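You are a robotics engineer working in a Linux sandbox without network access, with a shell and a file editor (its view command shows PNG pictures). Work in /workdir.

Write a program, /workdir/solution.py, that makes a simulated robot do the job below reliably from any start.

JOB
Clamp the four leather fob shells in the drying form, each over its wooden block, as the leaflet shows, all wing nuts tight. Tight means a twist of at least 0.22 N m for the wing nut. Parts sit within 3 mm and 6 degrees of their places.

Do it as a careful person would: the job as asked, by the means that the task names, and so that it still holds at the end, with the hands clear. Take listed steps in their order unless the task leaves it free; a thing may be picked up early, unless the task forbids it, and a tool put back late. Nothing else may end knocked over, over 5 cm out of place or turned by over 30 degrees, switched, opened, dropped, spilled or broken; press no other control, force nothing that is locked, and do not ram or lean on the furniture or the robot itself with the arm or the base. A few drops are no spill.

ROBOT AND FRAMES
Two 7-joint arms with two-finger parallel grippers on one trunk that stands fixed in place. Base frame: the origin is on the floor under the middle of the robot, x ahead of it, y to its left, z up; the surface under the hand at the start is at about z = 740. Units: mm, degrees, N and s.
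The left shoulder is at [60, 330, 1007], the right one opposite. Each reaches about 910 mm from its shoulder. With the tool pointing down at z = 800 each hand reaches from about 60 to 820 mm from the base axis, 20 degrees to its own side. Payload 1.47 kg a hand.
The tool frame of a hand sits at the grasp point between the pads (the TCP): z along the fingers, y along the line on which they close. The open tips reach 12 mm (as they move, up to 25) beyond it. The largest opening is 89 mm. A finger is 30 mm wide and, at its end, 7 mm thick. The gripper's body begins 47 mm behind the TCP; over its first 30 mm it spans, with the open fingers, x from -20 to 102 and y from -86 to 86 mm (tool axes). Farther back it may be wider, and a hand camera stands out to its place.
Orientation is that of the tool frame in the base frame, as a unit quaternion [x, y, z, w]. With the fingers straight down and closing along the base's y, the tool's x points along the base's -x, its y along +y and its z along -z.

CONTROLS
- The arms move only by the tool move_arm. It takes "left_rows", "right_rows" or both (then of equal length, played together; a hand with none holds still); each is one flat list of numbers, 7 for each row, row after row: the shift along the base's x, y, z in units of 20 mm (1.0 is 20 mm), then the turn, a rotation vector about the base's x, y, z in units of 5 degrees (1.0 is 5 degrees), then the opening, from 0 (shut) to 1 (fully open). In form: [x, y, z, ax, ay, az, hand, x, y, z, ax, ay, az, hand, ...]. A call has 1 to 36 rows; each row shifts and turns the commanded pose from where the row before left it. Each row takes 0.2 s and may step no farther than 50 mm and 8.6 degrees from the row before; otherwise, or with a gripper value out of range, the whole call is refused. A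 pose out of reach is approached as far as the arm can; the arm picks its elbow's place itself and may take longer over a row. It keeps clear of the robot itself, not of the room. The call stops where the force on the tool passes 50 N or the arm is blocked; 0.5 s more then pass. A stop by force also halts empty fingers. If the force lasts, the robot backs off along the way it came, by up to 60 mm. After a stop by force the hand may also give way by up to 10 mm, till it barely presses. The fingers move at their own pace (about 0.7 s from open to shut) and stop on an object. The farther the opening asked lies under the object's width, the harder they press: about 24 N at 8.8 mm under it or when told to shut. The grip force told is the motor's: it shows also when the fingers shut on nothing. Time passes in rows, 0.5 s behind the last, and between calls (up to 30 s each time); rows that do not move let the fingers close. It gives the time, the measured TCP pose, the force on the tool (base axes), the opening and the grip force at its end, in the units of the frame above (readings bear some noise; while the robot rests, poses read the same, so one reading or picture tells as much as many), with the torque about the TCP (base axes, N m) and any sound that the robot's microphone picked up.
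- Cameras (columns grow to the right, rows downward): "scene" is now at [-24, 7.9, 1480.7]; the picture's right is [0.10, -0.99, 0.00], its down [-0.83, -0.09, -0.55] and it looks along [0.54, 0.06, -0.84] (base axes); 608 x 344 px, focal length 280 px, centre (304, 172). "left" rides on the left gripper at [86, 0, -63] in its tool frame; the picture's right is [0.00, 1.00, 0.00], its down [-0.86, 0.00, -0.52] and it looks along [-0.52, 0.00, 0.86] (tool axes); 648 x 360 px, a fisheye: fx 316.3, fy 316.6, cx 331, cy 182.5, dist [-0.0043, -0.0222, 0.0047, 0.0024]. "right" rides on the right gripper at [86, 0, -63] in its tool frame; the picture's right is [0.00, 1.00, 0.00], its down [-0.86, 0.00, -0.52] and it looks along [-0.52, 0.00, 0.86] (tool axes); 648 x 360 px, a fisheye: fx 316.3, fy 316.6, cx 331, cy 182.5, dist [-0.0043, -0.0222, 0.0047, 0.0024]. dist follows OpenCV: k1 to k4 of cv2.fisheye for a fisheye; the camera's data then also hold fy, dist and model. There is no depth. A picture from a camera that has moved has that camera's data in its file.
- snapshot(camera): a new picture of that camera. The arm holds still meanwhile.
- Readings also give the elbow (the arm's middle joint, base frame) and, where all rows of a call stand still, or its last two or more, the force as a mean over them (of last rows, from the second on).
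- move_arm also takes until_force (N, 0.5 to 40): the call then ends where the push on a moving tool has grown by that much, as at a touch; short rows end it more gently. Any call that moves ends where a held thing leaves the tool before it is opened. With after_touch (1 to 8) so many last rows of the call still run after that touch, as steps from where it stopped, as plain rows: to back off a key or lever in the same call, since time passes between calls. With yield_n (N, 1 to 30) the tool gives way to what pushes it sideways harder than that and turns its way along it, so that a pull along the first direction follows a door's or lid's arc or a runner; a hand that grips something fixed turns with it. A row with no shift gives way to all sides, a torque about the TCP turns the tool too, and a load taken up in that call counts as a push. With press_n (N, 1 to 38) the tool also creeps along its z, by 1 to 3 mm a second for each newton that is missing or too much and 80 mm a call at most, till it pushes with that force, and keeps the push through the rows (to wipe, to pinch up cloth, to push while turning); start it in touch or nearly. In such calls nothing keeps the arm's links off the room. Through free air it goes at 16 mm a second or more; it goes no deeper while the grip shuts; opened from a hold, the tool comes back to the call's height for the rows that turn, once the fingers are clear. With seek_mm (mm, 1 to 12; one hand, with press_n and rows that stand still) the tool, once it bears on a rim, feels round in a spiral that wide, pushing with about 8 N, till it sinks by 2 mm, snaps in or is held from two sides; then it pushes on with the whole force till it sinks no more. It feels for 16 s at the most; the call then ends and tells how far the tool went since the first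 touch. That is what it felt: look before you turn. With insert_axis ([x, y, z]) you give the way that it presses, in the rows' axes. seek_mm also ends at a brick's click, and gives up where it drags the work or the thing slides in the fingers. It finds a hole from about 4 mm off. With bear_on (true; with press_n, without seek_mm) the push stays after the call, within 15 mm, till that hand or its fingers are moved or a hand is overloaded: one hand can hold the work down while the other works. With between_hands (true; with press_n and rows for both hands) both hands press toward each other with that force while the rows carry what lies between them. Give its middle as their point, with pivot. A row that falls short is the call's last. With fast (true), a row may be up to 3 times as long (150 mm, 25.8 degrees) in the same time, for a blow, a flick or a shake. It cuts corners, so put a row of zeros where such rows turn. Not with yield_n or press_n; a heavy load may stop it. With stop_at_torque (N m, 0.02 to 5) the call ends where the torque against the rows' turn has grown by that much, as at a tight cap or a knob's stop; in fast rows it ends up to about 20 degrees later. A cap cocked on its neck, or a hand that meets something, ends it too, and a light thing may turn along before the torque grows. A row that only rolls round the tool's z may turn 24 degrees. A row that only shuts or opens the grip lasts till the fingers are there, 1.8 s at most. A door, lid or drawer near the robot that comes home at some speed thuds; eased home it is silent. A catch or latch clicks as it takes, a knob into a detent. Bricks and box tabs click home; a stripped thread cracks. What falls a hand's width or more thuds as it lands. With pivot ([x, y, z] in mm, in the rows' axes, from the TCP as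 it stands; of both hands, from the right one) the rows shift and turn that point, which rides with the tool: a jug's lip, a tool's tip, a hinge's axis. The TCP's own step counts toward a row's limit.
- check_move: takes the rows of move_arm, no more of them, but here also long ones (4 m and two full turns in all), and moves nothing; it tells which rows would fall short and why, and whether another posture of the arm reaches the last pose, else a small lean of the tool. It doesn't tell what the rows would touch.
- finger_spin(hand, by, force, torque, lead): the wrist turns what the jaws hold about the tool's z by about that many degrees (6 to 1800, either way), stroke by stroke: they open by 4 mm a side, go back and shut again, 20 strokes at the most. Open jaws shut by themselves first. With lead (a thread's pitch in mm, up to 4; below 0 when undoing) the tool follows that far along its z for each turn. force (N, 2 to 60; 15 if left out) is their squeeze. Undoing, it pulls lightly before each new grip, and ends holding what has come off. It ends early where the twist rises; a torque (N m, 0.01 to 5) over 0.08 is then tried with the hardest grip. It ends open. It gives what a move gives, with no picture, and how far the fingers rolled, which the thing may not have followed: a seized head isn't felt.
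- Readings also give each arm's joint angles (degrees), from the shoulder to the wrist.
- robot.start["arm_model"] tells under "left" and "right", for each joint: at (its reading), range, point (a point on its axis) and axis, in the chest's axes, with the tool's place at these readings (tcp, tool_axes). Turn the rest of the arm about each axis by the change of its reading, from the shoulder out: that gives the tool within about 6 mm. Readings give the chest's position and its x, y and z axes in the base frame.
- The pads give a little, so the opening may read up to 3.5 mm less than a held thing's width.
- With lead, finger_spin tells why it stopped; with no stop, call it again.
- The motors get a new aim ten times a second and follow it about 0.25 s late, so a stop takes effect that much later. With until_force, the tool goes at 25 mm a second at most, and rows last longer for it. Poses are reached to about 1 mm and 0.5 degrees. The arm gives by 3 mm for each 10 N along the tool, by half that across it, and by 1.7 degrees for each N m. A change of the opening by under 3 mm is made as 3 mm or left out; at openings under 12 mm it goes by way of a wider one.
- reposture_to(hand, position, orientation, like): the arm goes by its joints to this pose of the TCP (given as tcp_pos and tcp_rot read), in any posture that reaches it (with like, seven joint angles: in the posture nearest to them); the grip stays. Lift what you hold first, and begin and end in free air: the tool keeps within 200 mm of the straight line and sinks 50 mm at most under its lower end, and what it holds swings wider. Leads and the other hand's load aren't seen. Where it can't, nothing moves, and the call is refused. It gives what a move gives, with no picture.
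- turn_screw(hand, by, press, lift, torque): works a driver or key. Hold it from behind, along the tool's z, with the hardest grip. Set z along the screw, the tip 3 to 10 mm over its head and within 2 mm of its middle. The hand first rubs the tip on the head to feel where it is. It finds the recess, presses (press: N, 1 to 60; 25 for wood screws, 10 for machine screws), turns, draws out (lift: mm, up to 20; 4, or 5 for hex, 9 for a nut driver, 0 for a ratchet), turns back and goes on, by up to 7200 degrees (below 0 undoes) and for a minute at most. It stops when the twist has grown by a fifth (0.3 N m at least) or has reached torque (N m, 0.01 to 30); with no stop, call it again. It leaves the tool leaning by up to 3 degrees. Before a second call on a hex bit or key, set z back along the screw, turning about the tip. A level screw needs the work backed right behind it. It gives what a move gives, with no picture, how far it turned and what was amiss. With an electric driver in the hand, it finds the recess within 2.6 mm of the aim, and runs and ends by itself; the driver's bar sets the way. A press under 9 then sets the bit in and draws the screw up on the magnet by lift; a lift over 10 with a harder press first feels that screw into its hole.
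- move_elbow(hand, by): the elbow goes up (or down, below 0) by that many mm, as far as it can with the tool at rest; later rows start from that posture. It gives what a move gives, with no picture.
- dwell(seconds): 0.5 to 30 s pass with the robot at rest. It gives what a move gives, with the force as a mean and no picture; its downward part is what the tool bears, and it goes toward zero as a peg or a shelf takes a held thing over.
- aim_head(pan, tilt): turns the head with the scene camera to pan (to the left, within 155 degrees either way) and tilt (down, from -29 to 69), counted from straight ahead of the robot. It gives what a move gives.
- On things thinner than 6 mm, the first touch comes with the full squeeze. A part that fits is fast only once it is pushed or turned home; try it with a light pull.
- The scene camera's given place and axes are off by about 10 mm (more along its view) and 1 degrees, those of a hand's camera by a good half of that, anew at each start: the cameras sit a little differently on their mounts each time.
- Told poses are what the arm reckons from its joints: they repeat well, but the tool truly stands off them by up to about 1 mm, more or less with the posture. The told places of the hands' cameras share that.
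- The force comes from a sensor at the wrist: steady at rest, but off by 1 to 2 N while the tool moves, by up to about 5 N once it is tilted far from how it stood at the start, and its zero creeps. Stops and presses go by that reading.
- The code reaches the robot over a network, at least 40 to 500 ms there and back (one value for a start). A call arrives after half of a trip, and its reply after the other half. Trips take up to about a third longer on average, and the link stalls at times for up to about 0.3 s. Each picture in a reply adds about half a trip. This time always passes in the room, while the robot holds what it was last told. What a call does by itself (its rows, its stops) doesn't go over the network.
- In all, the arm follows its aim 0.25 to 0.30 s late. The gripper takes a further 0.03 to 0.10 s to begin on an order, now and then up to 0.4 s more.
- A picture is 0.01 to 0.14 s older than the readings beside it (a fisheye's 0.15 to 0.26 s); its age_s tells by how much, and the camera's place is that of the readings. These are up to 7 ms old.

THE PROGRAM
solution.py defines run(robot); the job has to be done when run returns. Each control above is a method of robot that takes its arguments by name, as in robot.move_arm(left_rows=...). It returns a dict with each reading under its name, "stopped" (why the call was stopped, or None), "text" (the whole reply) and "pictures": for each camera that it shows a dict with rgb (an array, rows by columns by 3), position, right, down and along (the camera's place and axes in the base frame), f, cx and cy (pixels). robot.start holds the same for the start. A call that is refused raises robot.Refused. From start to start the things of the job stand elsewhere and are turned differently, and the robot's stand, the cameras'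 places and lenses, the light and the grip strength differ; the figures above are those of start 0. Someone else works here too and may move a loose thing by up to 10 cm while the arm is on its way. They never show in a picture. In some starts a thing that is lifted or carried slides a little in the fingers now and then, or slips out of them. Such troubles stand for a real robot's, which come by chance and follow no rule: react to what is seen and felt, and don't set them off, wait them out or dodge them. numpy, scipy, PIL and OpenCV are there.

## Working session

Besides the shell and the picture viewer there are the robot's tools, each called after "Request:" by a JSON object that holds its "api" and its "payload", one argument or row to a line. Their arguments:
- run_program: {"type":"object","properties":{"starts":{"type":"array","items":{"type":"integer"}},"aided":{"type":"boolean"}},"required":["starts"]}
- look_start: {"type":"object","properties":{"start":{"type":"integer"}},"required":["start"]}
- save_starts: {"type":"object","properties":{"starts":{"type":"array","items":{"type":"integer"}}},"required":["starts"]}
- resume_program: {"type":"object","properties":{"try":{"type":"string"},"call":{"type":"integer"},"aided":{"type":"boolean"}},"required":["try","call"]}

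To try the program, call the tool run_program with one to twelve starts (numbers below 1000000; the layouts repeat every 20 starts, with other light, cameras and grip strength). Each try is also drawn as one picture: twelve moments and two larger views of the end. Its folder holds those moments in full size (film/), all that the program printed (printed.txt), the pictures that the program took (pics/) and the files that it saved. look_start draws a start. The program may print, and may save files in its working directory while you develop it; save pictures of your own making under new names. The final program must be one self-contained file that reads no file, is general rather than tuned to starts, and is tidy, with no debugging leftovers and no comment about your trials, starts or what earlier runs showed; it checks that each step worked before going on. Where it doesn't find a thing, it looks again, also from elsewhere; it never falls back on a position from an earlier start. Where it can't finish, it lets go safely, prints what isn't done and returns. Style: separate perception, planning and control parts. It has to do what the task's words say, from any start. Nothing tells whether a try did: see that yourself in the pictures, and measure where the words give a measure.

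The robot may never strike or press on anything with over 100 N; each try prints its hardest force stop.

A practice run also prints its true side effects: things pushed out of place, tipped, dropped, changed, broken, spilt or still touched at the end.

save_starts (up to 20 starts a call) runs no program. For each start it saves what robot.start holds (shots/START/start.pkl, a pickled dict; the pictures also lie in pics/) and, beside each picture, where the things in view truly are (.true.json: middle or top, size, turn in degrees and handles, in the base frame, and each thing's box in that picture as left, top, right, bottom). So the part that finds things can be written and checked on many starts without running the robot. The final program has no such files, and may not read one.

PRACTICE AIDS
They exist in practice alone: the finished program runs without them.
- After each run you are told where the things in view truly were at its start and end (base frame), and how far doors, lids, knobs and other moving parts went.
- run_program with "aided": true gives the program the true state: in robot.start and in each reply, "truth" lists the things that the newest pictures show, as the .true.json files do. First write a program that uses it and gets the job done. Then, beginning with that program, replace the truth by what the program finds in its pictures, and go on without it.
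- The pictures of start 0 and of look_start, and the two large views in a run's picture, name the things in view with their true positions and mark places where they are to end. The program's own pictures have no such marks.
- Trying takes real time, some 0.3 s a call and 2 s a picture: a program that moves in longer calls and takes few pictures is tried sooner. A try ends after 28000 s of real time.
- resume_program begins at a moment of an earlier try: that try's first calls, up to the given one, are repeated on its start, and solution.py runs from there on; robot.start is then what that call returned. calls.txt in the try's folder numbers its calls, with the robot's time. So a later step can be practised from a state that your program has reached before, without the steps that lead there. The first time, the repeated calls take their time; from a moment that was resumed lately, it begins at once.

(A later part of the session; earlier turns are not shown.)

```bash
cd /workdir && cat src/c_perception.py
```

```text
# ======================================================================================
# Perception: shapes are found by colour, then laid onto the edges in the pictures
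# ======================================================================================

CAMERA_MOUNT = pose((86.1, 0, -63), turn(Y, -31.15) @ turn(Z, 90))

# Spreads of a guessed pose: x, y, z in mm, turns about them in degrees.
LOOSE = (10, 10, 5, 8, 8, 15)
LEVEL = (20, 20, 1, 0.01, 0.01, 6)


def blur(image, sigma):
    return cv2.GaussianBlur(image, (0, 0), sigma)


def sample(image, pixels):
    pixels = pixels.astype(np.float32)
    return cv2.remap(image, pixels[..., 0], pixels[..., 1], cv2.INTER_LINEAR, borderMode=cv2.BORDER_REPLICATE)


def fill_hull(image, pixels, value):
    cv2.fillConvexPoly(image, cv2.convexHull(np.round(pixels).astype(np.int32)), value)


def round_kernel(size):
    return cv2.getStructuringElement(cv2.MORPH_ELLIPSE, (size, size))


class Grid:
    """A level map whose columns run along x and whose rows run along y."""

    def __init__(self, low, high, cell):
        self.low, self.cell = np.array(low[:2], float), cell
        self.columns, self.rows = ((np.array(high[:2]) - self.low) / cell + 1).astype(int)

    def pixels(self, points):
        return (np.asarray(points)[..., :2] - self.low) / self.cell

    def places(self, pixels):
        return np.asarray(pixels) * self.cell + self.low

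    def all_places(self, z):
        places = self.places(np.dstack(np.meshgrid(np.arange(self.columns), np.arange(self.rows))))
        return np.dstack([places, np.full(places.shape[:2], z)])


TABLE_HEIGHT = 740.0
WORK_AREA = Grid((330, -450), (800, 450), 5.0)


class Optics:
    """What is learnt about one camera: how it sits on its mount, and how it shows the mat."""

    def __init__(self):
        self.correction = np.eye(4)
        self.mat_samples = []

    def learn_mat(self, tones):
        """Take a sample of the mat's colour from tones of the work area, where it is the least red of large things."""
        colours = tones[tones[:, 0] > np.log(30), 1:]
        if len(colours) > 1000:
            colour = np.median(colours[colours[:, 0] <= np.quantile(colours[:, 0], 0.15)], axis=0)
            for _ in range(3):
                colour = np.median(colours[np.linalg.norm(colours - colour, axis=1) < 0.08], axis=0)
            self.mat_samples.append(colour)

    @property
    def mat_colour(self):
        return np.median(self.mat_samples or [(-0.13, 0.24)], axis=0)


class View:
    """One picture with its camera. The gap of the fingers is given for a hand's camera."""

    def __init__(self, picture, optics, gap=None):
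        axes = np.column_stack([picture["right"], picture["down"], picture["along"]])
        self.told = pose(picture["position"], Rotation.from_matrix(axes).as_matrix())
        self.tool = self.told @ inverse(CAMERA_MOUNT)
        self.optics, self.gap = optics, gap
        self.focal = np.array([picture["f"], picture.get("fy", picture["f"])])
        self.centre = np.array([picture["cx"], picture["cy"]])
        self.fisheye = picture["dist"] if picture.get("model") == "fisheye" else None
        self.rgb = blur(picture["rgb"].astype(np.float32), 0.7)
        self.glare = self.rgb[..., 1] > 245
        self.rgb *= max(95 / (self.rgb.mean() + 1), 1)
        self.size = np.array(self.rgb.shape[1::-1])
        logs = np.log(blur(self.rgb, 0.7) + 4)
        self.tones = np.dstack([logs[..., 1], logs[..., 0] - logs[..., 1], logs[..., 1] - logs[..., 2]])
        if len(optics.mat_samples) < 7:
            tones, known = self.from_above(WORK_AREA, TABLE_HEIGHT)
            optics.learn_mat(tones[known])
        self.tones[..., 1:] -= optics.mat_colour
        self.tones[..., 2] = np.minimum(self.tones[..., 2], BRASS[1])  # Cameras differ widely in how deep yellow shows.

    @property
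    def camera(self):
        return self.told @ self.optics.correction

    @property
    def eye(self):
        return self.camera[:3, 3]

    def project(self, points, camera=None):
        camera = self.camera if camera is None else camera
        seen = (np.asarray(points) - camera[:3, 3]) @ camera[:3, :3]
        if self.fisheye is None:
            return seen[..., :2] / np.maximum(seen[..., 2:], 1) * self.focal + self.centre
        radius = np.linalg.norm(seen[..., :2], axis=-1, keepdims=True) + 1e-9
        angle = np.arctan2(radius, seen[..., 2:])
        bent = angle * np.polyval(np.r_[self.fisheye[::-1], 1], np.minimum(angle, 1.4) ** 2)
        return seen[..., :2] * bent / radius * self.focal + self.centre

    def on_level(self, pixels, z):
        """Where the lines of sight through these pixels meet the level z."""
        plane = (np.asarray(pixels, float) - self.centre) / self.focal
        bent = np.linalg.norm(plane, axis=-1, keepdims=True) + 1e-9
        angle = np.arctan(bent)
        if self.fisheye is not None:
            for _ in range(8):
                angle = bent / np.polyval(np.r_[self.fisheye[::-1], 1], angle ** 2)
        rays = np.concatenate([plane * np.sin(angle) / bent, np.cos(angle)], -1) @ self.camera[:3, :3].T
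        return self.eye + rays * (z - self.eye[2]) / np.minimum(rays[..., 2:], -1e-3)

    def border(self):
        mask = np.ones(self.size[::-1], np.uint8)
        mask[1:-1, 1:-1] = 0
        if self.gap is not None:
            columns, rows = np.meshgrid(np.arange(self.size[0]), np.arange(self.size[1]))
            mask[np.hypot(columns - self.centre[0], rows - self.centre[1]) > self.focal[0]] = 1
        return mask

    def hidden(self, covers=()):
        """Mask of what the picture's border, the fingers and the covers (shape, pose) hide."""
        mask = self.border.copy()
        bodies = [carry(T, body) for shape, T in covers for body in shape.bodies]
        if self.gap is not None:
            bodies += [carry(self.tool, body) for body in finger_bodies(round(self.gap))]
        for body in bodies:
            fill_hull(mask, self.project(body), 1)
        return cv2.dilate(mask, round_kernel(7)).astype(np.float32)

    def from_above(self, grid, z, covers=()):
        """The tones of the level z on a grid, and where they are known."""
        pixels = self.project(grid.all_places(z))
        return sample(self.tones, pixels), sample(self.hidden(covers), pixels) < 0.5


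class Overhead:
    """A view redrawn as from straight above its camera, true to scale on the level z."""

    def __init__(self, view, grid, z, covers):
        self.eye, self.grid, self.z = view.eye, grid, z
        self.tones, self.known = view.from_above(grid, z, covers)
        scaled = self.tones * np.float32((1, 3, 2))
        dx, dy = (cv2.Sobel(scaled, -1, i, 1 - i) / 8 for i in (1, 0))
        across = [np.linalg.norm(dx * np.cos(a) + dy * np.sin(a), axis=2) for a in np.arange(8) * np.pi / 8]
        edges = [np.tanh(np.maximum(across[k] - across[k - 4], 0) / 0.05).astype(np.float32) for k in range(8)]
        self.edges = np.array([np.where(self.known, blur(cv2.dilate(edge, round_kernel(3)), 0.7), np.float32(0.25))
                               for edge in edges])

    def project(self, points):
        return self.grid.pixels(self.eye + (points - self.eye) * (self.z - self.eye[2]) / (points - self.eye)[..., 2:])

    def likeness(self, colour, radius):
        """How much of the colour there is near each cell, from 0 to 1."""
        like = np.exp(-0.5 * np.square((self.tones[..., 1:] - colour) / 0.09).sum(2)) * self.known
        size = radius / self.grid.cell
        return cv2.dilate(blur(like.astype(np.float32), size / 5), round_kernel(int(size / 3) * 2 + 1))


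def edge_normals(corners):
    sides = np.roll(corners, -1, 0) - corners
    return unit(np.c_[sides[:, 1], -sides[:, 0]])


def mirrors_ceiling(sight, normals):
    """Whether polished faces, seen from the directions `sight`, show the bright ceiling rather than the table."""
    facing = (sight * normals).sum(1)
    return (facing > 0) & (2 * facing * normals[:, 2] > sight[:, 2])


def visible_marks(shape, T, view):
    """The marks that face the view, as rows of point, normal in the picture, and style."""
    points, styles = shape.marks[:, :3], shape.marks[:, 9]
    places, outward, faces = carry(T, points), shape.marks[:, 3:6] @ T[:3, :3].T, shape.marks[:, 6:9] @ T[:3, :3].T
    sight = unit(view.eye - places)
    contrast = np.where(styles == GLINT, 1 * mirrors_ceiling(sight, faces) - mirrors_ceiling(sight, outward), 1)
    tangents = view.project(places + 0.1 * np.cross(faces, outward)) - view.project(places)
    normals = unit(np.c_[-tangents[:, 1], tangents[:, 0]]) * contrast[:, None]
    return np.c_[points, normals, styles][((sight * faces).sum(1) > 0.3) & (contrast != 0)]


def contour(shape, T, view, step=3.0):
    """The shape's edges as the view would show them: points of the shape, normals in the picture, styles."""
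    hulls = []
    for body in shape.drawn:
        pixels = view.project(carry(T, body))
        order = cv2.convexHull(pixels.astype(np.float32), returnPoints=False)[:, 0]
        hulls.append((body[order], pixels[order]))
    rows, from_top = [], (view.eye - T[:3, 3]) @ T[:3, 2] > 0
    for body, (points, corners) in zip(shape.drawn, hulls):
        lengths = np.linalg.norm(np.roll(corners, -1, 0) - corners, axis=1)
        run = np.r_[0, np.cumsum(lengths)]
        along = np.arange(step / 2, run[-1], step)
        side = np.searchsorted(run, along) - 1
        share = ((along - run[side]) / lengths[side])[:, None]
        between = points[side] + share * (np.roll(points, -1, 0) - points)[side]
        pixels = corners[side] + share * (np.roll(corners, -1, 0) - corners)[side]
        outside = np.ones(len(side), bool)
        for _, other in hulls:
            if other is not corners:
                normals = edge_normals(other)
                outside &= (pixels @ normals.T - (other * normals).sum(1)).max(1) > 1
        shown = (outside | (body is shape.dome and from_top)) & (between[:, 2] > shape.sunk_to)
        rows.append(np.c_[between, edge_normals(corners)[side], np.where(outside, OUTLINE, SHADE)][shown])
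    rows.append(visible_marks(shape, T, view))
    rows = np.vstack(rows)
    return rows[:, :3], rows[:, 3:5], rows[:, 5].astype(int)


class Edges:
    """For each visible point of a shape's contour, the best edge of the picture within `reach` pixels."""

    def __init__(self, shape, T, view, hidden, reach):
        points, normals, styles = contour(shape, T, view)
        pixels = view.project(carry(T, points))
        visible = sample(hidden, pixels[:, None])[:, 0] < 0.5 if len(points) else np.zeros(0, bool)
        self.view, self.total = view, len(points)
        self.points, self.normals, self.styles = points[visible], normals[visible], styles[visible]
        self.found, self.strength = pixels[visible], np.zeros(visible.sum())
        if visible.any():
            self._search(reach)

    def _search(self, reach):
        offsets = np.arange(-reach - 2.5, reach + 2.51, 0.5)
        colours = sample(self.view.rgb, self.found[:, None] + offsets[:, None] * self.normals[:, None])
        colours /= colours.mean(1, keepdims=True) + 12
        change = colours[:, 6:-2] - colours[:, 2:-6]
        brighter = change.mean(2)
        hue = np.hypot(change[..., 0] - change[..., 1], 0.7 * (change[..., 1] - change[..., 2]))
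        groove = ((colours[:, 8:] + colours[:, :-8]) / 2 - colours[:, 4:-4]).mean(2)
        slope, contrast = (colours[:, 8:] - colours[:, :-8]).mean(2), np.hypot(brighter, 3 * hue)
        by_style = [contrast, -brighter, 2 * groove, 3 * hue - brighter, brighter, slope]
        response = np.choose(self.styles[:, None], by_style)
        offsets = offsets[4:-4]
        peak = (response[:, 1:-1] >= response[:, :-2]) & (response[:, 1:-1] > response[:, 2:])
        merit = np.where(peak, response[:, 1:-1], 0) * np.exp(-0.5 * (offsets[1:-1] / reach) ** 2)
        best, index = merit.argmax(1) + 1, np.arange(len(merit))
        before, top, after = (response[index, best + k] for k in (-1, 0, 1))
        fine = np.clip((after - before) / (2 * np.maximum(2 * top - before - after, 1e-6)), -1, 1)
        self.found = self.found + (offsets[best] + 0.5 * fine)[:, None] * self.normals
        self.strength = np.where(merit.max(1) > 0, np.clip((top - 0.025) / 0.1, 0, 1), 0)

    def misses(self, T, camera=None):
        return ((self.view.project(carry(T, self.points), camera) - self.found) * self.normals).sum(1)

    def agreement(self, T):
        return np.sqrt(self.strength) * np.exp(-0.5 * (self.misses(T) / np.where(self.styles == SHADE, 2, 1)) ** 2)


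def robust_step(misses, weights, offset, spread, softness):
    """Gauss-Newton step for misses(step), drawn toward -offset with the given spread."""
    step, probe = np.zeros(len(offset)), 0.02
    start = misses(step)
    slopes = np.column_stack([(misses(probe * axis) - start) / probe for axis in np.eye(len(step))])
    prior = np.diag(1 / np.square(np.asarray(spread, float)))
    for _ in range(6):
        weighted = slopes.T * weights / (1 + ((start + slopes @ step) / softness) ** 2)
        step = -np.linalg.solve(weighted @ slopes + prior, weighted @ start + prior @ offset)
    return step


class Sighting:
    """A fitted pose, with the shares of its outer and inner contour that lie on edges of the pictures."""

    def __init__(self, shape, T, quality=0.0, detail=0.0, visible=0.0, sight=Z):
        self.shape, self.pose, self.quality, self.detail, self.visible = shape, T, quality, detail, visible
        self.sight = sight  # The direction from which it was seen, along which the pose is least sure.

    @property
    def centre(self):
        return self.shape.centre(self.pose)

    def moved(self, shift):
        return Sighting(self.shape, shifted(self.pose, shift), self.quality, self.detail, self.visible, self.sight)

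    @property
    def merit(self):
        return self.quality * (0.6 + 0.4 * self.detail) * min(self.visible + 0.4, 1)


def fit(shape, guess, views, spread, reaches=(6, 4, 2, 2), covers=(), axes=np.eye(3), start=None):
    """Lay the shape onto the views. The spread of the guess is given along `axes`.

    As the cameras' places are not exact, a line of sight may pass that of the last view by a small skew.
    """
    both_axes = np.kron(np.eye(2), axes)
    hidden = [view.hidden(covers) for view in views]
    T, skew = guess if start is None else start, 0.0
    asides = [unit(np.cross(view.eye - views[-1].eye, T[:3, 3] - view.eye)) for view in views]

    def poses(step=np.zeros(7)):
        return [shifted(nudged(T, both_axes @ step[:6]), (skew + step[6]) * aside) for aside in asides]

    for reach in reaches:
        edges = [Edges(shape, P, view, mask, reach) for P, view, mask in zip(poses(), views, hidden)]
        weights = np.concatenate([e.strength * np.where(e.styles == SHADE, 0.15, 1) for e in edges])
        step = robust_step(lambda s: np.concatenate([e.misses(P) for e, P in zip(edges, poses(s))]), weights,
                           np.r_[both_axes.T @ difference(T, guess), skew], (*spread, 0.5), max(reach / 3, 0.7))
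        T, skew = nudged(T, both_axes @ step[:6]), skew + step[6]
    agreements = [e.agreement(P) for e, P in zip(edges, poses())]
    outer = [a[e.styles < HOLE] for a, e in zip(agreements, edges)]
    inner = np.concatenate([a[e.styles >= HOLE] for a, e in zip(agreements, edges)])
    return Sighting(shape, T, quality=min((a.mean() for a in outer if len(a) >= 10), default=0.0),
                    detail=inner.mean() if len(inner) >= 10 else 0.8,
                    visible=max(len(e.points) / max(e.total, 1) for e in edges), sight=unit(views[-1].eye - T[:3, 3]))


def fit_thoroughly(shape, guess, views, spread, reaches=(6, 4, 2, 2), **options):
    """fit(), begun anew from jolts of the best pose so far, as edges that lie close are easily mistaken."""
    best = fit(shape, guess, views, spread, reaches, **options)
    jolts = np.diag([1.5, 1.5, 1.5, 7, 7, 7])
    for jolt in np.vstack([jolts, -jolts])[::-1]:
        if best.quality < 0.8:
            other = fit(shape, guess, views, spread, (3, 2, 2), start=nudged(best.pose, jolt), **options)
            best = other if other.merit > best.merit + 0.01 else best
    return best


def tempered(sighting, guess, view, covers):
    """The fitted pose, drawn back to the guess in each direction that only a few, far or slanting edges vouch for."""
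    T = sighting.pose
    edges = Edges(sighting.shape, T, view, view.hidden(covers), 2)
    step = robust_step(lambda s: edges.misses(nudged(T, s)), edges.agreement(T), difference(T, guess),
                       (0.2, 0.2, 0.3, 0.01, 0.01, 0.2), softness=100)
    return nudged(T, step)


def search(shape, sides, view, middle, span, covers=(), count=16, yaws=None):
    """Rough poses, best first, in which the shape may rest on one of the sides within the span round the middle."""
    z, tile = middle[2] + min(shape.middle[2], 7), 64
    cell = 1.4 * (view.eye[2] - z) / view.focal[0]
    margin, tiles = int(2.2 * shape.radius / cell + 8), int(2 * span / cell / tile + 1)
    half = (tiles * tile / 2 + margin) * cell
    grid = Grid(np.subtract(middle, half), np.add(middle, half), cell)
    top = Overhead(view, grid, z, covers)
    likeness = top.likeness(shape.colour, shape.radius)
    windows = np.lib.stride_tricks.sliding_window_view(top.edges, (tile, tile), axis=(1, 2))
    yaw_step = np.clip(np.degrees(4 * cell / shape.radius), 3, 20)
    rests = [shape.resting(turn(Z, yaw) @ swing(side, -Z), middle[2]) for side in sides
             for yaw in np.arange(*(yaws or (0, 360 if any(side[:2]) else shape.period)), yaw_step)]
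    best, which = np.zeros(likeness.shape, np.float32), np.zeros(likeness.shape, int)
    for corner in margin + tile * np.array(list(np.ndindex(tiles, tiles))):
        area = np.s_[corner[1]:corner[1] + tile, corner[0]:corner[0] + tile]
        if likeness[area].max() < 0.3:
            continue
        scores = []
        for rest in rests:
            T = shifted(rest, (*grid.places(corner + tile // 2), 0))
            points, normals, _ = contour(shape, T, top, step=2.0)
            keep = slice(None, None, len(points) // 120 + 1)
            starts = np.round(top.project(carry(T, points[keep]))).astype(int) - tile // 2
            columns, rows = np.clip(starts, 0, np.array(windows.shape[2:0:-1]) - 1).T
            direction = np.round(np.arctan2(normals[keep, 1], normals[keep, 0]) / (np.pi / 8)).astype(int) % 8
            scores.append(windows[direction, rows, columns].mean(0))
        best[area], which[area] = np.max(scores, 0) * np.minimum(likeness[area] / 0.4, 1), np.argmax(scores, 0)
    found = []
    while len(found) < count and best.max() > 0.3:
        row, column = np.unravel_index(best.argmax(), best.shape)
        found.append(shifted(rests[which[row, column]], (*grid.places((column, row)), 0)))
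        cv2.circle(best, (int(column), int(row)), int(0.2 * shape.radius / cell + 2), 0, -1)
    return found


def looks_right(sighting, view, covers=(), on_table=False):
    """Whether the picture has the shape's colour within its outline.

    A wing nut shows it only where it glints. A washer may glare, and is no patch of a larger yellow thing.
    """
    shape, mask = sighting.shape, np.zeros(view.size[::-1], np.uint8)
    for body in shape.bodies:
        fill_hull(mask, view.project(carry(sighting.pose, body)), 1)
    shown = view.hidden(covers) < 0.5
    inside = cv2.erode(mask, round_kernel(3)) > 0
    around = cv2.dilate(mask, round_kernel(31 if shape is WASHER else 15)) > cv2.dilate(mask, round_kernel(7))
    unlike = np.linalg.norm(view.tones[..., 1:] - shape.colour, axis=2)

    def share(pixels, area):
        return np.sum(pixels & area & shown) / max(np.sum(area & shown), 1)

    if shape is WASHER:
        return share((unlike < 0.3) | view.glare, inside) > 0.45 and share(unlike < 0.2, around) < 0.2
    if shape is NUT:
        return share(unlike < 0.14, inside) > 0.15 + 1.5 * on_table * share(unlike < 0.14, around)
    return share(unlike < 0.14, inside) > 0.45


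def overlap(a, b):
    """Whether two sightings cannot both be true."""
    if (a.shape is FRAME) != (b.shape is FRAME):
        return False
    return norm((a.centre - b.centre)[:2]) < 0.55 * (a.shape.radius + b.shape.radius)


def distinct(sightings):
    """The best of each group of sightings that overlap."""
    kept = []
    for sighting in sorted(sightings, key=lambda s: -s.merit):
        if not any(overlap(sighting, other) for other in kept):
            kept.append(sighting)
    return kept


def spot(shapes, view, middle, span, covers, any_side=True, on_table=True):
    """The loose parts that a view shows within the span round the middle, which also gives their level."""
    found = []
    for shape in shapes:
        sides = shape.usual_sides + (shape.other_sides if any_side else ())
        for T in search(shape, sides, view, middle, span, covers):
            sighting = fit(shape, T, [view], LOOSE, (4, 3, 2, 2), covers)
            if sighting.merit > 0.45 and looks_right(sighting, view, covers, on_table):
                found.append(sighting)
    return distinct(found)


def find_large(shape, view, middle, span, covers=(), yaws=None, spread=LEVEL):
    """The base, the frame or the leaflet in a view, or None."""
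    guesses = search(shape, shape.usual_sides, view, middle, span, covers, yaws=yaws)
    found = [fit(shape, T, [view], spread, (8, 5, 3, 2), covers) for T in guesses]
    found = [s for s in found if s.merit > 0.4 and looks_right(s, view, covers)]
    return max(found, key=lambda s: s.merit, default=None)


def refit_leaflet(guess, view, covers):
    """The leaflet's pose from a view of its foot, or the guess if that is not seen well."""
    starts = [guess @ pose((x, y, 0)) for x in (-30, -10, 10) for y in (-15, 15)]
    found = [fit(LEAFLET, guess, [view], (20, 20, 0.01, 0.01, 0.01, 2), (14, 8, 4, 2), covers, start=T) for T in starts]
    best = max(found, key=lambda s: s.quality)
    return best.pose if best.quality > 0.7 else guess


def find_stud(over, base_top, view, covers):
    """How far the stud stands from where it is expected, under the pose `over`."""
    guess = pose((*over[:2, 3], base_top))
    seen = fit_thoroughly(STUD, guess, [view], (0.7, 0.7, 0.1, 0.01, 0.01, 0.01), (3, 2, 2), covers=covers)
    return (seen.pose - guess)[:3, 3] * (1, 1, 0) * (seen.quality > 0.55 and seen.visible > 0.55)


def covers_above(things, level):
    """The portions of upright things (shape, pose) above a level: from overhead, these hide what lies on it."""
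    bodies = [carry(T, body) for shape, T in things for body in shape.bodies]
    bodies = [np.maximum(body, (-np.inf, -np.inf, level)) for body in bodies if body[:, 2].max() > level]
    return [(Shape("cover", GREY, bodies), np.eye(4))] if bodies else []


def turned_over(shape, T):
    about_middle = pose(shape.middle, turn(X, 180)) @ pose(-shape.middle)
    return T @ about_middle


def identify(part, views, covers, possible):
    """What lies where the part was seen, from close views, or None. Other parts and ways of lying are tried too."""

    def plausible(seen):
        return (norm((seen.centre - part.centre)[:2]) < 30 + part.shape.radius and possible(seen)
                and any(looks_right(seen, view, covers) for view in views))

    def rank(seen):
        return seen.merit + 0.03 * (tilt(seen.pose) < 35) + 0.05 * (seen.shape is part.shape)

    def best_of(guesses, count=1):
        found = [fit(shape, T, views, LOOSE, (10, 6, 4, 2, 2), covers) for shape, T in guesses]
        return list(itertools.islice(filter(plausible, sorted(found, key=rank, reverse=True)), count))

    found = best_of([(part.shape, part.pose)])
    if not found or found[0].merit < 0.8:
        foot, own = (*part.centre[:2], part.shape.bottom(part.pose)), part.shape
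        guesses = [(shape, T) for shape in ([FRAME] if own is FRAME else SMALL_PARTS)
                   for T in search(shape, shape.usual_sides + shape.other_sides, views[-1], foot, 30, covers, count=5)]
        guesses += [(own, T) for side in own.usual_sides + own.other_sides + own.rare_sides for view in views
                    for T in search(own, [side], view, foot, 30, covers, count=2)]
        guesses += [(own, shifted(part.pose, nearer * part.sight)) for nearer in (-12, 12, 24)]
        found = best_of([(s.shape, s.pose) for s in found] + guesses, 3)
    found += best_of([(s.shape, turned_over(s.shape, s.pose)) for s in found[:1] if (0, 0, 1) in s.shape.other_sides])
    found = [fit_thoroughly(s.shape, s.pose, views, LOOSE, covers=covers) for s in found]
    best = max((s for s in found if s.merit > (0.55 if s.shape is NUT else 0.5) and plausible(s)), key=rank,
               default=None)
    if best and best.shape is WASHER and tilt(best.pose) > 90:
        best.pose = turned_over(WASHER, best.pose)
    return best


def fit_held(shape, grip, view):
    """The held part in the tool frame, given as `grip` before it may have slid or swung between the pads."""
    guess, axes, pads = view.tool @ grip, view.tool[:3, :3], pose((0, 0, fingertip(view.gap) - 5))
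    best = fit_thoroughly(shape, guess, [view], (1, 1.5, 2, 1.5, 4, 3), axes=axes)
    if best.merit < 0.72:
        for swung, slid in itertools.product((0, -12, 12, -25, 25), (0, 4, 9)):
            seed = view.tool @ pads @ pose((0, 0, slid), turn(Y, swung)) @ inverse(pads) @ grip
            other = fit(shape, seed, [view], (3, 1.5, 3, 1.5, 6, 3), axes=axes)
            if other.merit > best.merit + 0.05:
                best = other
    best.pose = inverse(view.tool) @ best.pose
    return best


def fit_in_place(shape, guess, view, covers):
    """A part that is expected in its place on the form."""
    return fit_thoroughly(shape, guess, [view], (1.5, 1.5, 1, 1.5, 1.5, 5), covers=covers)


def fit_on_stud(guess, view):
    """A wing nut on its stud, however far it may have turned from the guess."""
    spread, reaches = (1.5, 1.5, 2, 0.3, 0.3, 10), (10, 6, 4, 2, 2)
    best = fit_thoroughly(NUT, guess, [view], spread, reaches)
    if best.quality < 0.62:
        others = [fit(NUT, guess @ level_pose(0, 0, 0, yaw), [view], spread, reaches) for yaw in range(30, 151, 20)]
        best = max([best] + others, key=lambda s: s.quality + 0.05 * (s is best))
    return best


def calibrate(views, seen, guess, height_spread):
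    """Fit the camera's place on its mount, and the frame's pose, to views in which the frame was `seen`."""
    optics, T = views[0].optics, guess
    edges = [Edges(FRAME, FRAME.twin_nearest(S, T), view, view.hidden(), 3) for view, S in zip(views, seen)]
    for number, softness in enumerate((20, 6, 2, 1, 0.7, 0.7)):
        if number >= 3:
            edges = [Edges(FRAME, T, view, view.hidden(), 3) for view in views]

        def misses(step):
            correction = nudged(optics.correction, step[6:])
            return np.concatenate([e.misses(nudged(T, step[:6]), e.view.told @ correction) for e in edges])

        offset = np.r_[difference(T, guess), difference(optics.correction, np.eye(4))]
        spread = (30, 30, height_spread, 0.005, 0.005, 10, 5, 5, 5, 0.6, 0.6, 0.6)
        step = robust_step(misses, np.concatenate([e.strength for e in edges]), offset, spread, softness)
        T, optics.correction = nudged(T, step[:6]), nudged(optics.correction, step[6:])
    return Sighting(FRAME, T, min(e.agreement(T).mean() for e in edges if len(e.points)), 1.0, 1.0)


BOARD_HEIGHT, UNKNOWN_HEIGHT = 7.0, 30.0


def ground_heights(view, grid, table, covers=()):
    """How high the ground may be over the table, told by its colour, and where the view shows it."""
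    tones, known = view.from_above(grid, table, covers)
    tones = blur(tones, 1.0)
    lit = tones[..., 0] > np.log(20)
    mat = lit & (np.linalg.norm(tones[..., 1:] - MAT, axis=2) < 0.09)
    board = lit & (np.linalg.norm(tones[..., 1:] - WOOD, axis=2) < 0.16)
    heights = np.select([mat, board], [0, BOARD_HEIGHT], UNKNOWN_HEIGHT).astype(np.float32)
    thin_seams_removed = cv2.morphologyEx(heights, cv2.MORPH_OPEN, round_kernel(5))
    return np.maximum(thin_seams_removed, np.minimum(heights, BOARD_HEIGHT)), known


def table_corners(view, grid, table):
    """The corners of the rectangle round the mat."""
    heights, known = ground_heights(view, grid, table)
    mat = cv2.morphologyEx(((heights == 0) & known).astype(np.uint8), cv2.MORPH_OPEN, round_kernel(9))
    _, labels, stats, _ = cv2.connectedComponentsWithStats(mat)
    areas = stats[1:, cv2.CC_STAT_AREA]
    large = np.isin(labels, 1 + np.flatnonzero(areas > 0.05 * areas.max(initial=0)))
    if not large.any():
        return None
    return grid.places(cv2.boxPoints(cv2.minAreaRect(cv2.findNonZero(large.astype(np.uint8)))))
```

```bash
cd /workdir && cat src/a_geometry.py src/e_control.py; cat lib.py; cat x/hook.py; echo -----; cat x/trials.py; ls x runs
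```

```text
"""Clamp four leather fob shells in the drying form.

The leaflet's order: blocks on their pins, shells over the blocks, clamp frame, washers, wing nuts.
Parts of this file: geometry, shapes, perception, planning, control, the job.
Units are mm, degrees and N. A pose is a 4 x 4 matrix in the base frame unless said otherwise.
"""
import contextlib
import copy
import functools
import itertools
from dataclasses import dataclass

import cv2
import numpy as np
from scipy.spatial.transform import Rotation

# ======================================================================================
# Geometry
# ======================================================================================

X, Y, Z = np.eye(3)


def turn(axis, degrees):
    return Rotation.from_rotvec(np.radians(degrees) * np.asarray(axis, float)).as_matrix()


def from_rotvec(degrees):
    return cv2.Rodrigues(np.radians(np.asarray(degrees, float)))[0]


def to_rotvec(rotation):
    return np.degrees(Rotation.from_matrix(rotation).as_rotvec())


def pose(place=(0, 0, 0), rotation=None):
    result = np.eye(4)
    result[:3, 3] = place
    if rotation is not None:
        result[:3, :3] = rotation
    return result


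def level_pose(x, y, z, yaw=0.0):
    return pose((x, y, z), turn(Z, yaw))


def inverse(T):
    return pose(-T[:3, :3].T @ T[:3, 3], T[:3, :3].T)


def carry(T, points):
    return np.asarray(points, float) @ T[:3, :3].T + T[:3, 3]


def shifted(T, shift):
    return pose(T[:3, 3] + shift, T[:3, :3])


def nudged(T, step):
    """T shifted by step[:3] and turned about its origin by step[3:], both along the outer axes."""
    return pose(T[:3, 3] + step[:3], from_rotvec(step[3:6]) @ T[:3, :3])


def difference(to, start):
    """The step that takes start to `to`, as nudged() reads it."""
    return np.r_[to[:3, 3] - start[:3, 3], to_rotvec(to[:3, :3] @ start[:3, :3].T)]


def norm(vector):
    return float(np.linalg.norm(vector))


def unit(vectors):
    return np.divide(vectors, np.linalg.norm(vectors, axis=-1, keepdims=True) + 1e-12)


def wrap(degrees):
    return (degrees + 180.0) % 360.0 - 180.0


def azimuth(vector):
    return float(np.degrees(np.arctan2(vector[1], vector[0])))


def heading_vector(degrees):
    return turn(Z, degrees)[:, 0]


def angle_between(a, b):
    return float(np.degrees(np.arccos(np.clip(unit(a) @ unit(b), -1, 1))))


def tilt(T):
    return angle_between(T[:3, 2], Z)


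def swing(a, b):
    """The smallest rotation that takes direction a to direction b."""
    return turn(unit(np.cross(a, b) + 1e-6 * X), angle_between(a, b))


def apart(A, B):
    """Level distance between two poses."""
    return norm(A[:2, 3] - B[:2, 3])



# ======================================================================================
# Control: the moves of one arm
# ======================================================================================

STILL = np.zeros(6)
FASTEST_ROLL = 22.5  # Degrees a row.
CONTACT_FORCE = 10.0  # More than the load and the sensor's error can account for.


class Setback(Exception):
    """A step did not go as planned, but may be tried again."""


class Shortfall(Setback):
    """An arm could not follow its way in the posture that it had."""


class Impasse(Exception):
    """The job cannot go on."""


class Arm:
    """One arm with its hand and camera."""

    def __init__(self, robot, side):
        self.robot, self.side, self.optics = robot, side, Optics()
        self.hold, self.opening = None, FULL_GAP
        self.offset = STILL  # From the told pose to the one that the camera's data give.
        self._read(robot.start)

    def _read(self, reply):
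        names = ("tcp_pos", "tcp_rot", "finger_gap", "ft_force", "ft_torque", "elbow")
        place, rotation, self.gap, self.force, self.torque, self.elbow = (reply[f"{self.side}_{n}"] for n in names)
        self.told = pose(place, Rotation.from_quat(rotation).as_matrix())

    @property
    def pose(self):
        return nudged(self.told, self.offset)

    def _call(self, control, **arguments):
        """Tells why the call was stopped, or None."""
        try:
            reply = getattr(self.robot, control)(**arguments)
        except self.robot.Refused as refusal:
            raise Setback(f"the {self.side} arm refused a move: {refusal}") from refusal
        self._read(reply)
        if self.hold and self.gap < 2:
            name, self.hold = self.hold.shape.name, None
            raise Setback(f"the {name} slipped out of the fingers")
        return reply["stopped"]

    def _play(self, steps, **options):
        opening = min(self.opening / FULL_GAP, 1)
        rows = [float(number) for step in steps for number in (*step[:3] / 20, *step[3:] / 5, opening)]
        return self._call("move_arm", **{self.side + "_rows": rows}, **options)

    @property
    def carried(self):
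        """Points of the fingers and of what they hold, in the tool frame."""
        if self.hold:
            return np.vstack([finger_points(self.gap), self.hold.points])
        return np.vstack([finger_points(self.gap), finger_points(self.opening)])

    def reposture(self, goal):
        """Go to a pose that faces away from the shoulder, with the elbow up and the wrist unwound."""
        shoulder_turn = -SIDES[self.side] * bearing(self.side, goal[:3, 3])
        self._call("reposture_to", hand=self.side, position=goal[:3, 3].tolist(),
                   orientation=Rotation.from_matrix(goal[:3, :3]).as_quat().tolist(),
                   like=[shoulder_turn, -14, 0, 129, 0, 65, 0])

    def raise_elbow(self):
        """Bring the elbow back over the arm if it has wandered aside, where it costs reach and might meet a wall."""
        wrist = posture(self.side, self.pose)[1] - SHOULDER[self.side]
        if abs((self.elbow - SHOULDER[self.side]) @ unit(np.cross(Z, wrist))) > 55:
            self._call("move_elbow", hand=self.side, by=150)

    def follow(self, poses, within=3.0):
        """Go through the poses in free air, and come to rest within so many mm and degrees of the last."""
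        for _ in range(3):
            steps = []
            for start, goal in zip([self.pose] + poses, poses):
                count = max(rows_between(start, goal), 1)
                steps += [difference(goal, start) / count] * count
            for leg in np.array_split(steps + [STILL], len(steps) // 14 + 1):
                stopped = self._play(leg)
                if norm(self.force) > CONTACT_FORCE:
                    raise Setback(f"the {self.side} hand met something on its way")
                if len(leg) > 5:
                    self.raise_elbow()
                if stopped:
                    raise (Shortfall if "blocked" in stopped else Setback)(f"the {self.side} arm was {stopped}")
            poses = poses[-1:]
            miss = np.linalg.norm(difference(poses[0], self.pose).reshape(2, 3), axis=1).max()
            if miss < within or miss > 25:
                break
        if miss > within + 2:
            raise Shortfall(f"the {self.side} arm fell short")

    def rise(self, height):
        start = self.pose
        self.follow([shifted(start, Z * up) for up in np.linspace(0, height, int(height / 15) + 2)[1:]], within=10)

    def feel(self, goal, force, pace=3.0):
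        """Go to the goal by so many mm a row. Tells whether a touch ended the move first."""
        step = difference(goal, self.pose)
        count = min(int(max(norm(step[:3]), norm(step[3:])) / pace + 1), 36)
        return self._play([step / count] * count, until_force=force) is not None

    def bear_down(self, force, **options):
        self._play([STILL] * 2, press_n=force, insert_axis=[0, 0, -1], **options)

    def wipe(self, shift, force):
        """Go sideways while bearing down."""
        count = int(norm(shift) / 3 + 1)
        self._play([STILL] * 3 + [np.r_[shift / count, 0, 0, 0]] * count, press_n=force, insert_axis=[0, 0, -1])

    def grip(self, width):
        """Close the fingers on something of this width, or fail."""
        self.open(0)
        if abs(self.gap - width) > 4.5:
            raise Setback(f"the fingers closed to {self.gap:.0f} mm, not {width:.0f} mm")

    def open(self, gap):
        self.hold, self.opening = None, gap
        self._play([STILL])

    def roll(self, degrees, pace=FASTEST_ROLL, sink=0.0, **options):
        """Turn about the upright tool's axis. Tells whether the move was stopped."""
        count = int(np.clip(np.ceil(abs(degrees) / pace), 1, 36))
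        axis = -self.pose[:3, 2]
        return self._play([np.r_[-sink * Z, degrees * axis] / count] * count, **options) is not None

    def strain(self, degrees):
        """Turn a little against what is held, and rest. Gives the torque about the upright axis."""
        self._play([np.r_[0, 0, 0, -degrees * self.pose[:3, 2]], STILL, STILL])
        return self.torque[2]

    def look(self):
        view = View(self.robot.snapshot(camera=self.side)["pictures"][self.side], self.optics, self.gap)
        self.offset = difference(view.tool, self.told)
        return view
import pickle,json,glob,os,sys,time
for f in sorted(glob.glob('/workdir/src/[a-f]_*.py')): exec(compile(open(f).read(),f,'exec'))
def loadp(f):
    d=pickle.load(open(f,'rb')); return list(d['pictures'].values())[0]
def save(n,im): cv2.imwrite('/workdir/v/'+n+'.png',np.ascontiguousarray(im[...,::-1]) if im.ndim==3 else im)
def draw(view,items,sc=1.5,mask=False,im=None):
    im=np.clip(view.rgb,0,255).astype(np.uint8) if im is None else im
    im=cv2.resize((255*(im/255.)**.8).astype(np.uint8),None,fx=sc,fy=sc,interpolation=cv2.INTER_CUBIC)
    if mask:
        m=cv2.resize(view.hidden(),None,fx=sc,fy=sc)>.5; im[cv2.Canny(m.astype(np.uint8)*255,50,100)>0]=(255,0,0)
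    for sh,T in items:
        P,n,K=contour(sh,T,view); uv=view.project(carry(T,P))
        for u in uv:
            x,y=np.round((u+.5)*sc-.5).astype(int)
            if 0<=x<im.shape[1] and 0<=y<im.shape[0]: im[y:y+1+(sc>2),x:x+1+(sc>2)]=(0,255,255)
    return im
np.set_printoptions(precision=2,suppress=True,linewidth=200)
def truth_of(s):
    T={}
    for f in glob.glob(f'/workdir/shots/{s}/pics/*.true.json'):
        d=json.load(open(f))
        for t in (d if isinstance(d,list) else d['things']): T[(t['name'],tuple(t['centre']))]=t
    return list(T.values())
def load_view(f,optics):
    d=pickle.load(open(f,'rb')); p=list(d['pictures'].values())[0]
    if 'correction' in d and np.abs(d['correction']-np.eye(4)).max()>0: optics.correction=d['correction']
    return View(p,optics,d.get('gap'))
def views_of(s,side,names):
    o=Optics(); return [load_view(f'/workdir/runs/009_start{s}/{side}_{n}.pkl',o) for n in names]
_optics={}
def run_view(run,n):
    """View for snapshot call n of a run folder, with the optics' mat colour learnt from the earlier pictures."""
    d=f'/workdir/runs/{run}'
    looks=sorted(int(os.path.basename(f)[4:-3]) for f in glob.glob(d+'/look*.pk'))
    pics=sorted((f for f in glob.glob(d+'/pics/*.png') if 'scene' not in f and '/000_' not in f),key=lambda f:int(os.path.basename(f).split('_')[0]))
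    def pic(f):
        p=json.load(open(f[:-4]+'.json')); p['rgb']=cv2.imread(f)[...,::-1].copy(); return p
    f=pics[looks.index(n)]; side=f.split('_')[-1][:-4]
    if (run,side) not in _optics:
        o=_optics[run,side]=Optics()
        for g in [g for g in pics if side in os.path.basename(g)][:14]: View(pic(g),o)
    o=copy.copy(_optics[run,side]); o.mat_samples=list(o.mat_samples)
    m=pickle.load(open(f'{d}/look{n}.pk','rb')); o.correction=m['correction']
    v=View(pic(f),o,m['gap']); v.meta=m; v.raw=pic(f)['rgb']; return v
def crop(view,items,centre,half=55,sc=4):
    u=view.project(np.array(centre,float)); im=draw(view,items,sc,im=getattr(view,'raw',None))
    im=cv2.copyMakeBorder(im,half*sc,half*sc,half*sc,half*sc,cv2.BORDER_CONSTANT)
    x,y=np.clip(np.round(u*sc).astype(int),0,np.array(view.size)*sc); return im[y:y+2*half*sc,x:x+2*half*sc]
def grid(ims,cols):
    ims=list(ims)+[np.zeros_like(ims[0])]*(-len(ims)%cols)
    return np.vstack([np.hstack(ims[i:i+cols]) for i in range(0,len(ims),cols)])


# ---- development logger ----
import time as _time, traceback as _tb, pickle as _pk, builtins as _bi
np.set_printoptions(precision=1, suppress=True, linewidth=250)
_S = dict(t=0.0, n=0, truth=None, t0=_time.time(), job=None)
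_L = open("log.txt", "w", buffering=1)
def log(*a): _bi.print(f"[{_S['n']} {_S['t']:.0f}]", *a, file=_L)
def print(*a):
    log("PRINT", *a); _bi.print(f"[{_S['n']}]", *a)
def _p(T): return f"{T[:3,3]} yaw {azimuth(T[:3,0]):.1f} tilt {tilt(T):.1f}"
def _s(s): return "None" if s is None else f"{s.shape.name} c{s.centre} yaw {azimuth(s.pose[:3,0]):.1f} tilt {tilt(s.pose):.1f} q{s.quality:.2f} d{s.detail:.2f} v{s.visible:.2f}"
def _true(c):
    if not _S["truth"]: return ""
    t = min(_S["truth"], key=lambda t: norm(np.array(t["centre"]) - c)); return f" TRUE {t['name']} {t['centre']} yaw {t.get('yaw')} tilt {t.get('tilt')}"
def _sw(side, T, elbow):
    w = T[:3, 3] - HAND_LENGTH * T[:3, 2] - SHOULDER[side]
    return SIDES[side] * (np.array(elbow) - SHOULDER[side]) @ unit(np.cross(Z, w))
class _Robot:
    def __init__(s, r): s._r = r; s.start = r.start; s.Refused = r.Refused
    def __getattr__(s, name):
        f = getattr(s._r, name)
        def call(**a):
            if _time.time() - _S["t0"] > _S.get("limit", 12500): raise TimeoutError("development time limit")
            r = f(**a); _S["n"] += 1; _S["t"] = r.get("time_s", _S["t"])
            if name == "snapshot": _S["truth"] = r.get("truth"); log("   . snapshot", a["camera"]); return r
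            side = "left" if "left_rows" in a or a.get("hand") == "left" else "right"; k = side + "_"
            T = pose(r[k + "tcp_pos"], Rotation.from_quat(r[k + "tcp_rot"]).as_matrix())
            o = {x: y for x, y in a.items() if not x.endswith("rows") and x not in ("insert_axis", "position", "orientation", "like")}
            log("   .", name[:9], side[0], len(a.get(k + "rows", [])) // 7, o or "", T[:3, 3], f"tw {twist_of(side,T):.1f} ln {180-tilt(T):.1f} gap {r[k+'finger_gap']} F", r[k + "ft_force"], "T", r[k + "ft_torque"], "q", np.round(r[k + "joint angles"]).astype(int), "el", np.round(r[k + "elbow"]).astype(int), "sw %.0f" % _sw(side, T, r[k + "elbow"]), (r["stopped"] or "")[:110], *[f"{x}={y}" for x, y in r.items() if "sound" in x or "went" in x or "micro" in x])
            return r
        return call
def _wrap(owner, name, before=None, after=None):
    f = getattr(owner, name) if not isinstance(owner, dict) else owner[name]
    def g(*a, **k):
        if before: before(*a, **k)
        try: r = f(*a, **k)
        except Setback as e:
            if not getattr(e, "seen", 0): e.seen = 1; log("SETBACK in", name, e)
            raise
        if after: after(r, *a, **k)
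        return r
    if isinstance(owner, dict): owner[name] = g
    else: setattr(owner, name, g)
_G = globals(); _last = {}
_wrap(_G, "fit_thoroughly", after=lambda r, *a, **k: _last.__setitem__("fit", r))
_wrap(_G, "fit", after=lambda r, *a, **k: _last.__setitem__("fit", r))
_wrap(_G, "identify", after=lambda r, p, v, *c: log("identify", _s(p), "->", _s(r), _true((r or p).centre)))
_wrap(_G, "fit_held", after=lambda r, s, g, v: log("held", difference(r.pose, g), f"q{r.quality:.2f} d{r.detail:.2f} v{r.visible:.2f}", s.centre(v.tool @ r.pose), _true(s.centre(v.tool @ r.pose))))
_wrap(_G, "find_stud", after=lambda r, *a: log("stud", r, f"q{_last['fit'].quality:.2f} v{_last['fit'].visible:.2f}"))
_wrap(_G, "calibrate", after=lambda r, v, *a: log("calibrate", _s(r), difference(v[0].optics.correction, np.eye(4)).round(2).tolist(), _true(r.centre)))
_wrap(_G, "spot", after=lambda r, *a, **k: log("spot", "; ".join(f"{s.shape.name} {s.centre.round()} t{tilt(s.pose):.0f} m{s.merit:.2f}" for s in r)))
_wrap(_G, "plan_pull", after=lambda r, *a: log("pull", r))
_wrap(Workplace, "track_form", before=lambda j, *a, **k: _last.__setitem__("b", j.world.base), after=lambda r, j, *a, **k: log("form", r, difference(j.world.base, _last["b"])[[0, 1, 2, 5]], _p(j.world.base), f"q{_last['fit'].quality:.2f} v{_last['fit'].visible:.2f}"))
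_wrap(Workplace, "touch", after=lambda r, *a: log("touch", r))
_wrap(Job, "choose_way", after=lambda g, *a: log("grasp", g.side, g.tool[:3, 3], f"tw {twist_of(g.side,g.tool):.0f} ln {180-tilt(g.tool):.0f} cr {g.cramped:.1f}", f"DRAG {g.shift}" if isinstance(g, Drag) else f"w {g.hold.width:.1f}/{g.opening:.0f} cost {g.cost:.1f} det {g.detours}"))
_wrap(Job, "home_of", after=lambda r, j, s, p: apart(inverse(j.world.base) @ s.pose, p.pose) < 15 and log("home", r is not None, s.shape.name, difference(inverse(j.world.base) @ s.pose, p.shape.twin_nearest(p.pose, inverse(j.world.base) @ s.pose)), f"m{s.merit:.2f}", _true(s.centre)))
_wrap(Job, "has_washer", after=lambda r, *a: log("has_washer", r, _s(_last['fit'])))
_wrap(Job, "lower", after=lambda r, j, p, h: log("lower", r, difference(j.arm.pose @ j.arm.hold.grip, h)))
_wrap(Job, "sight_nut", after=lambda r, j, p: log("nut", _p(j.world.fitted[p]), f"q{_last['fit'].quality:.2f}", carry(inverse(j.arm.pose), (j.world.base @ j.world.fitted[p])[:3, 3]), _true(NUT.centre(j.world.base @ j.world.fitted[p]))))
_wrap(Job, "wring", after=lambda r, j, p: log("wrung %.0f" % r, _p(j.world.fitted[p])))
_wrap(Arm, "strain", after=lambda r, a, d: log("strain %.1f -> %.2f gap %.1f" % (d, r, a.gap)))
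_wrap(_G, "fit_on_stud", after=lambda r, *a: _last.__setitem__("fit", r))
for _n in ("install", "screw", "tighten", "put_down", "recover", "wring", "complete", "take", "drag", "insert", "examine", "draw_base_near", "withdraw"):
    _wrap(Job, _n, before=lambda j, *a, _n=_n: log("==", _n, *[f"{x.shape.name} {x.pose[:2,3]}" if isinstance(x, Place) else x for x in a if isinstance(x, (Place, float))], f"real {_time.time()-_S['t0']:.0f}"))
_wrap(Workplace, "survey", before=lambda j, t, *a, **k: log("== survey", t))
_wrap(Arm, 'follow', after=lambda r, a, poses, within=3: (lambda d: (norm(d[:3]) > 1 or norm(d[3:]) > .7) and log('miss', d))(difference(poses[-1], a.pose)))
_look = Arm.look
def _look2(s):
    before = s.pose; v = _look(s); d = difference(v.tool, before)
    if norm(d[:3]) > .9 or norm(d[3:]) > .2: log("bias", d.round(2).tolist())
    _pk.dump(dict(gap=s.gap, correction=s.optics.correction, hold=s.hold and (s.hold.shape.name, s.hold.grip), base=_S["job"].world.base), open(f"look{_S['n']}.pk", "wb"))
    return v
Arm.look = _look2
_init = Job.__init__
def _init2(s, r): _init(s, r); _S["job"] = s
Job.__init__ = _init2
_run = run
def run(robot):
    try: _run(_Robot(robot))
    except Exception:
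        log(_tb.format_exc()); _bi.print(_tb.format_exc()[-900:])
    log("END real", _time.time() - _S["t0"])
-----


# ---- recovery trials (practice only): let parts fall in awkward places and ways, then have them fetched again ----
def _drop_pose(j, rng, flip):
    arm, world = j.arm, j.world; hold = arm.hold; relief = Relief(world); options = []
    for _ in range(4000):
        if flip: spots = put_down_spots(arm.side, arm.pose, hold, relief) if not options else spots; xy = spots[rng.integers(len(spots))]
        elif rng.random() < 0.7: xy = carry(world.base, (rng.uniform(-160, 160), rng.uniform(80, 125), 0))
        else: xy = carry(world.base, (rng.uniform(-190, 190), rng.uniform(-130, 130), 0))
        lean = rng.uniform(66, 88) if flip else rng.uniform(-10, 50); h = rng.uniform(10, 90) if flip else rng.uniform(25, 60)
        R = (hand_pose(0, bearing(arm.side, xy) + rng.uniform(-140, 140), lean) @ hold.grip)[:3, :3]
        goal = hold.tool_for(hold.shape.resting(R, world.table + h, xy))
        c = relief.cost(arm.side, goal)
        if c < 15 and relief.room(carry(goal, np.vstack([arm.carried, finger_points(arm.gap + 11)])), relief.close) > 6 and (flip or relief.room(carry(goal, arm.carried), relief.wide) > -30):
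            options.append((c + h / 5 + (88 - lean) / 2 if flip else 0, goal))
            if not flip or len(options) > 40: break
        elif flip and not options: options.append((np.inf, None))
    best = cheapest(options)
def _release(j, rng, flip):
    arm = j.arm; goal = _drop_pose(j, rng, flip)
    if goal is None: log("INJECT no drop pose"); return
    j.travel(goal, 10); T = arm.pose @ arm.hold.grip
    log("INJECT drop", arm.hold.shape.name, T[:3, 3], "tilt %.0f" % tilt(T), "local", carry(inverse(j.world.base), T[:3, 3]))
    j.let_go()
    raise Setback("the test let the part fall")
def _trials(seed):
    rng = np.random.default_rng(seed); fetch, insert, install = Job.fetch, Job.insert, Job.install; count = {}
    def fetch2(j, part, place):
        if place.shape in (FRAME, WASHER, NUT) or place in count: return fetch(j, part, place)
        if rng.random() < 0.4: count[place] = 1; return fetch(j, part, place)
        part = j.examine(part, place)
        if part is None: return
        count[place] = 1; T = part.pose; ways = []
        for sign in (1, -1):
            across = sign * T[:3, 0]; down = -T[:3, 2]
            ways.append((0, *pinch(part, pose(carry(T, part.shape.waist), np.column_stack([np.cross(across, down), across, down])), 4.0 + FLANGE * (part.shape.dome is not None), 0, -28)))
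            across = sign * T[:3, 1]
            ways.append((6, *pinch(part, pose(carry(T, part.shape.waist), np.column_stack([np.cross(across, down), across, down])), 4.0 + FLANGE * (part.shape.dome is not None), 0, -28)))
        grasps = [g for g in possible_grasps(part, ways, Relief(j.world, without=part), j.effort) if g.cramped < 15]
        if not grasps: log("INJECT no flip"); return
        j.take(part, grasps[0]); _release(j, rng, True); j.put_down(place)
    def insert2(j, place):
        if count.get(place, 0) < {NUT: 2, WASHER: 1}.get(place.shape, 0):
            count[place] = count.get(place, 0) + 1; j.check_hold(); _release(j, rng, False)
        return insert(j, place)
    Job.fetch = fetch2; Job.insert = insert2
    Job.screw = lambda *a: None; Job.tighten = lambda *a: None
_run2 = run
def run(robot):
    x = robot.start["left_tcp_pos"]; log("start", x); _S["limit"] = 11000
    _trials(int(abs(sum(x)) * 10)); _run2(robot)
runs:
002_start0
003_start0
004_start4
005_start0
006_start0
007_start0
008_start0
009_start21
009_start22
009_start23
009_start24
009_start25
009_start26
009_start27
009_start28
009_start29
009_start30
009_start31
009_start32
010_start2
011_start0
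011_start22
011_start25
012_start0
012_start22
012_start25
012_start27
013_start100
013_start101
013_start102
013_start103
013_start104
013_start105
013_start106
013_start107
013_start108
013_start109
013_start110
013_start111
014_start102
014_start105
014_start111
015_start112
015_start113
015_start114
015_start115
015_start116
015_start117
015_start118
015_start119
015_start120
015_start122
015_start125
015_start131
017_start141
017_start142
017_start143
017_start144
017_start145
017_start146
017_start147
017_start148
017_start149
017_start150
017_start151
017_start154
021_start1005
021_start1014
021_start1017
021_start1019
021_start1034
021_start1052
021_start1053
021_start141
021_start142
021_start143
021_start149
021_start205
022_start1005
022_start1014
022_start1052
022_start123
022_start124
022_start129
022_start130
022_start134
022_start135
022_start138
022_start142
022_start149
023_start1001
023_start1002
023_start1008
023_start1011
023_start1014
023_start1023
023_start1036
023_start1047
023_start126
023_start127
023_start128
023_start140
024_start2000
024_start2001
024_start2002
024_start2003
024_start2004
024_start2005
024_start2006
024_start2007
024_start2008
024_start2009
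024_start2011
024_start2016
025_start2001
025_start2003
025_start2007
025_start2010
025_start2011
025_start2012
025_start2013
025_start2014
025_start2015
025_start2016
025_start2017
025_start2018
026_start2001
026_start2003
026_start2011
026_start2018
027_start2001
027_start2003
027_start2010
027_start2011
027_start2016
027_start2018
028_start3000
028_start3001
028_start3002
028_start3003
028_start3004
028_start3005
028_start3006
028_start3007
028_start3008
028_start3009
028_start3010
028_start3011
029_start3008

x:
curve.py
drops.py
e4.py
e5.py
e6.py
e7.py
e8.py
e9.py
elbow.py
hook.py
proto.py
stop_frame.py
touchtest.py
trials.py
```

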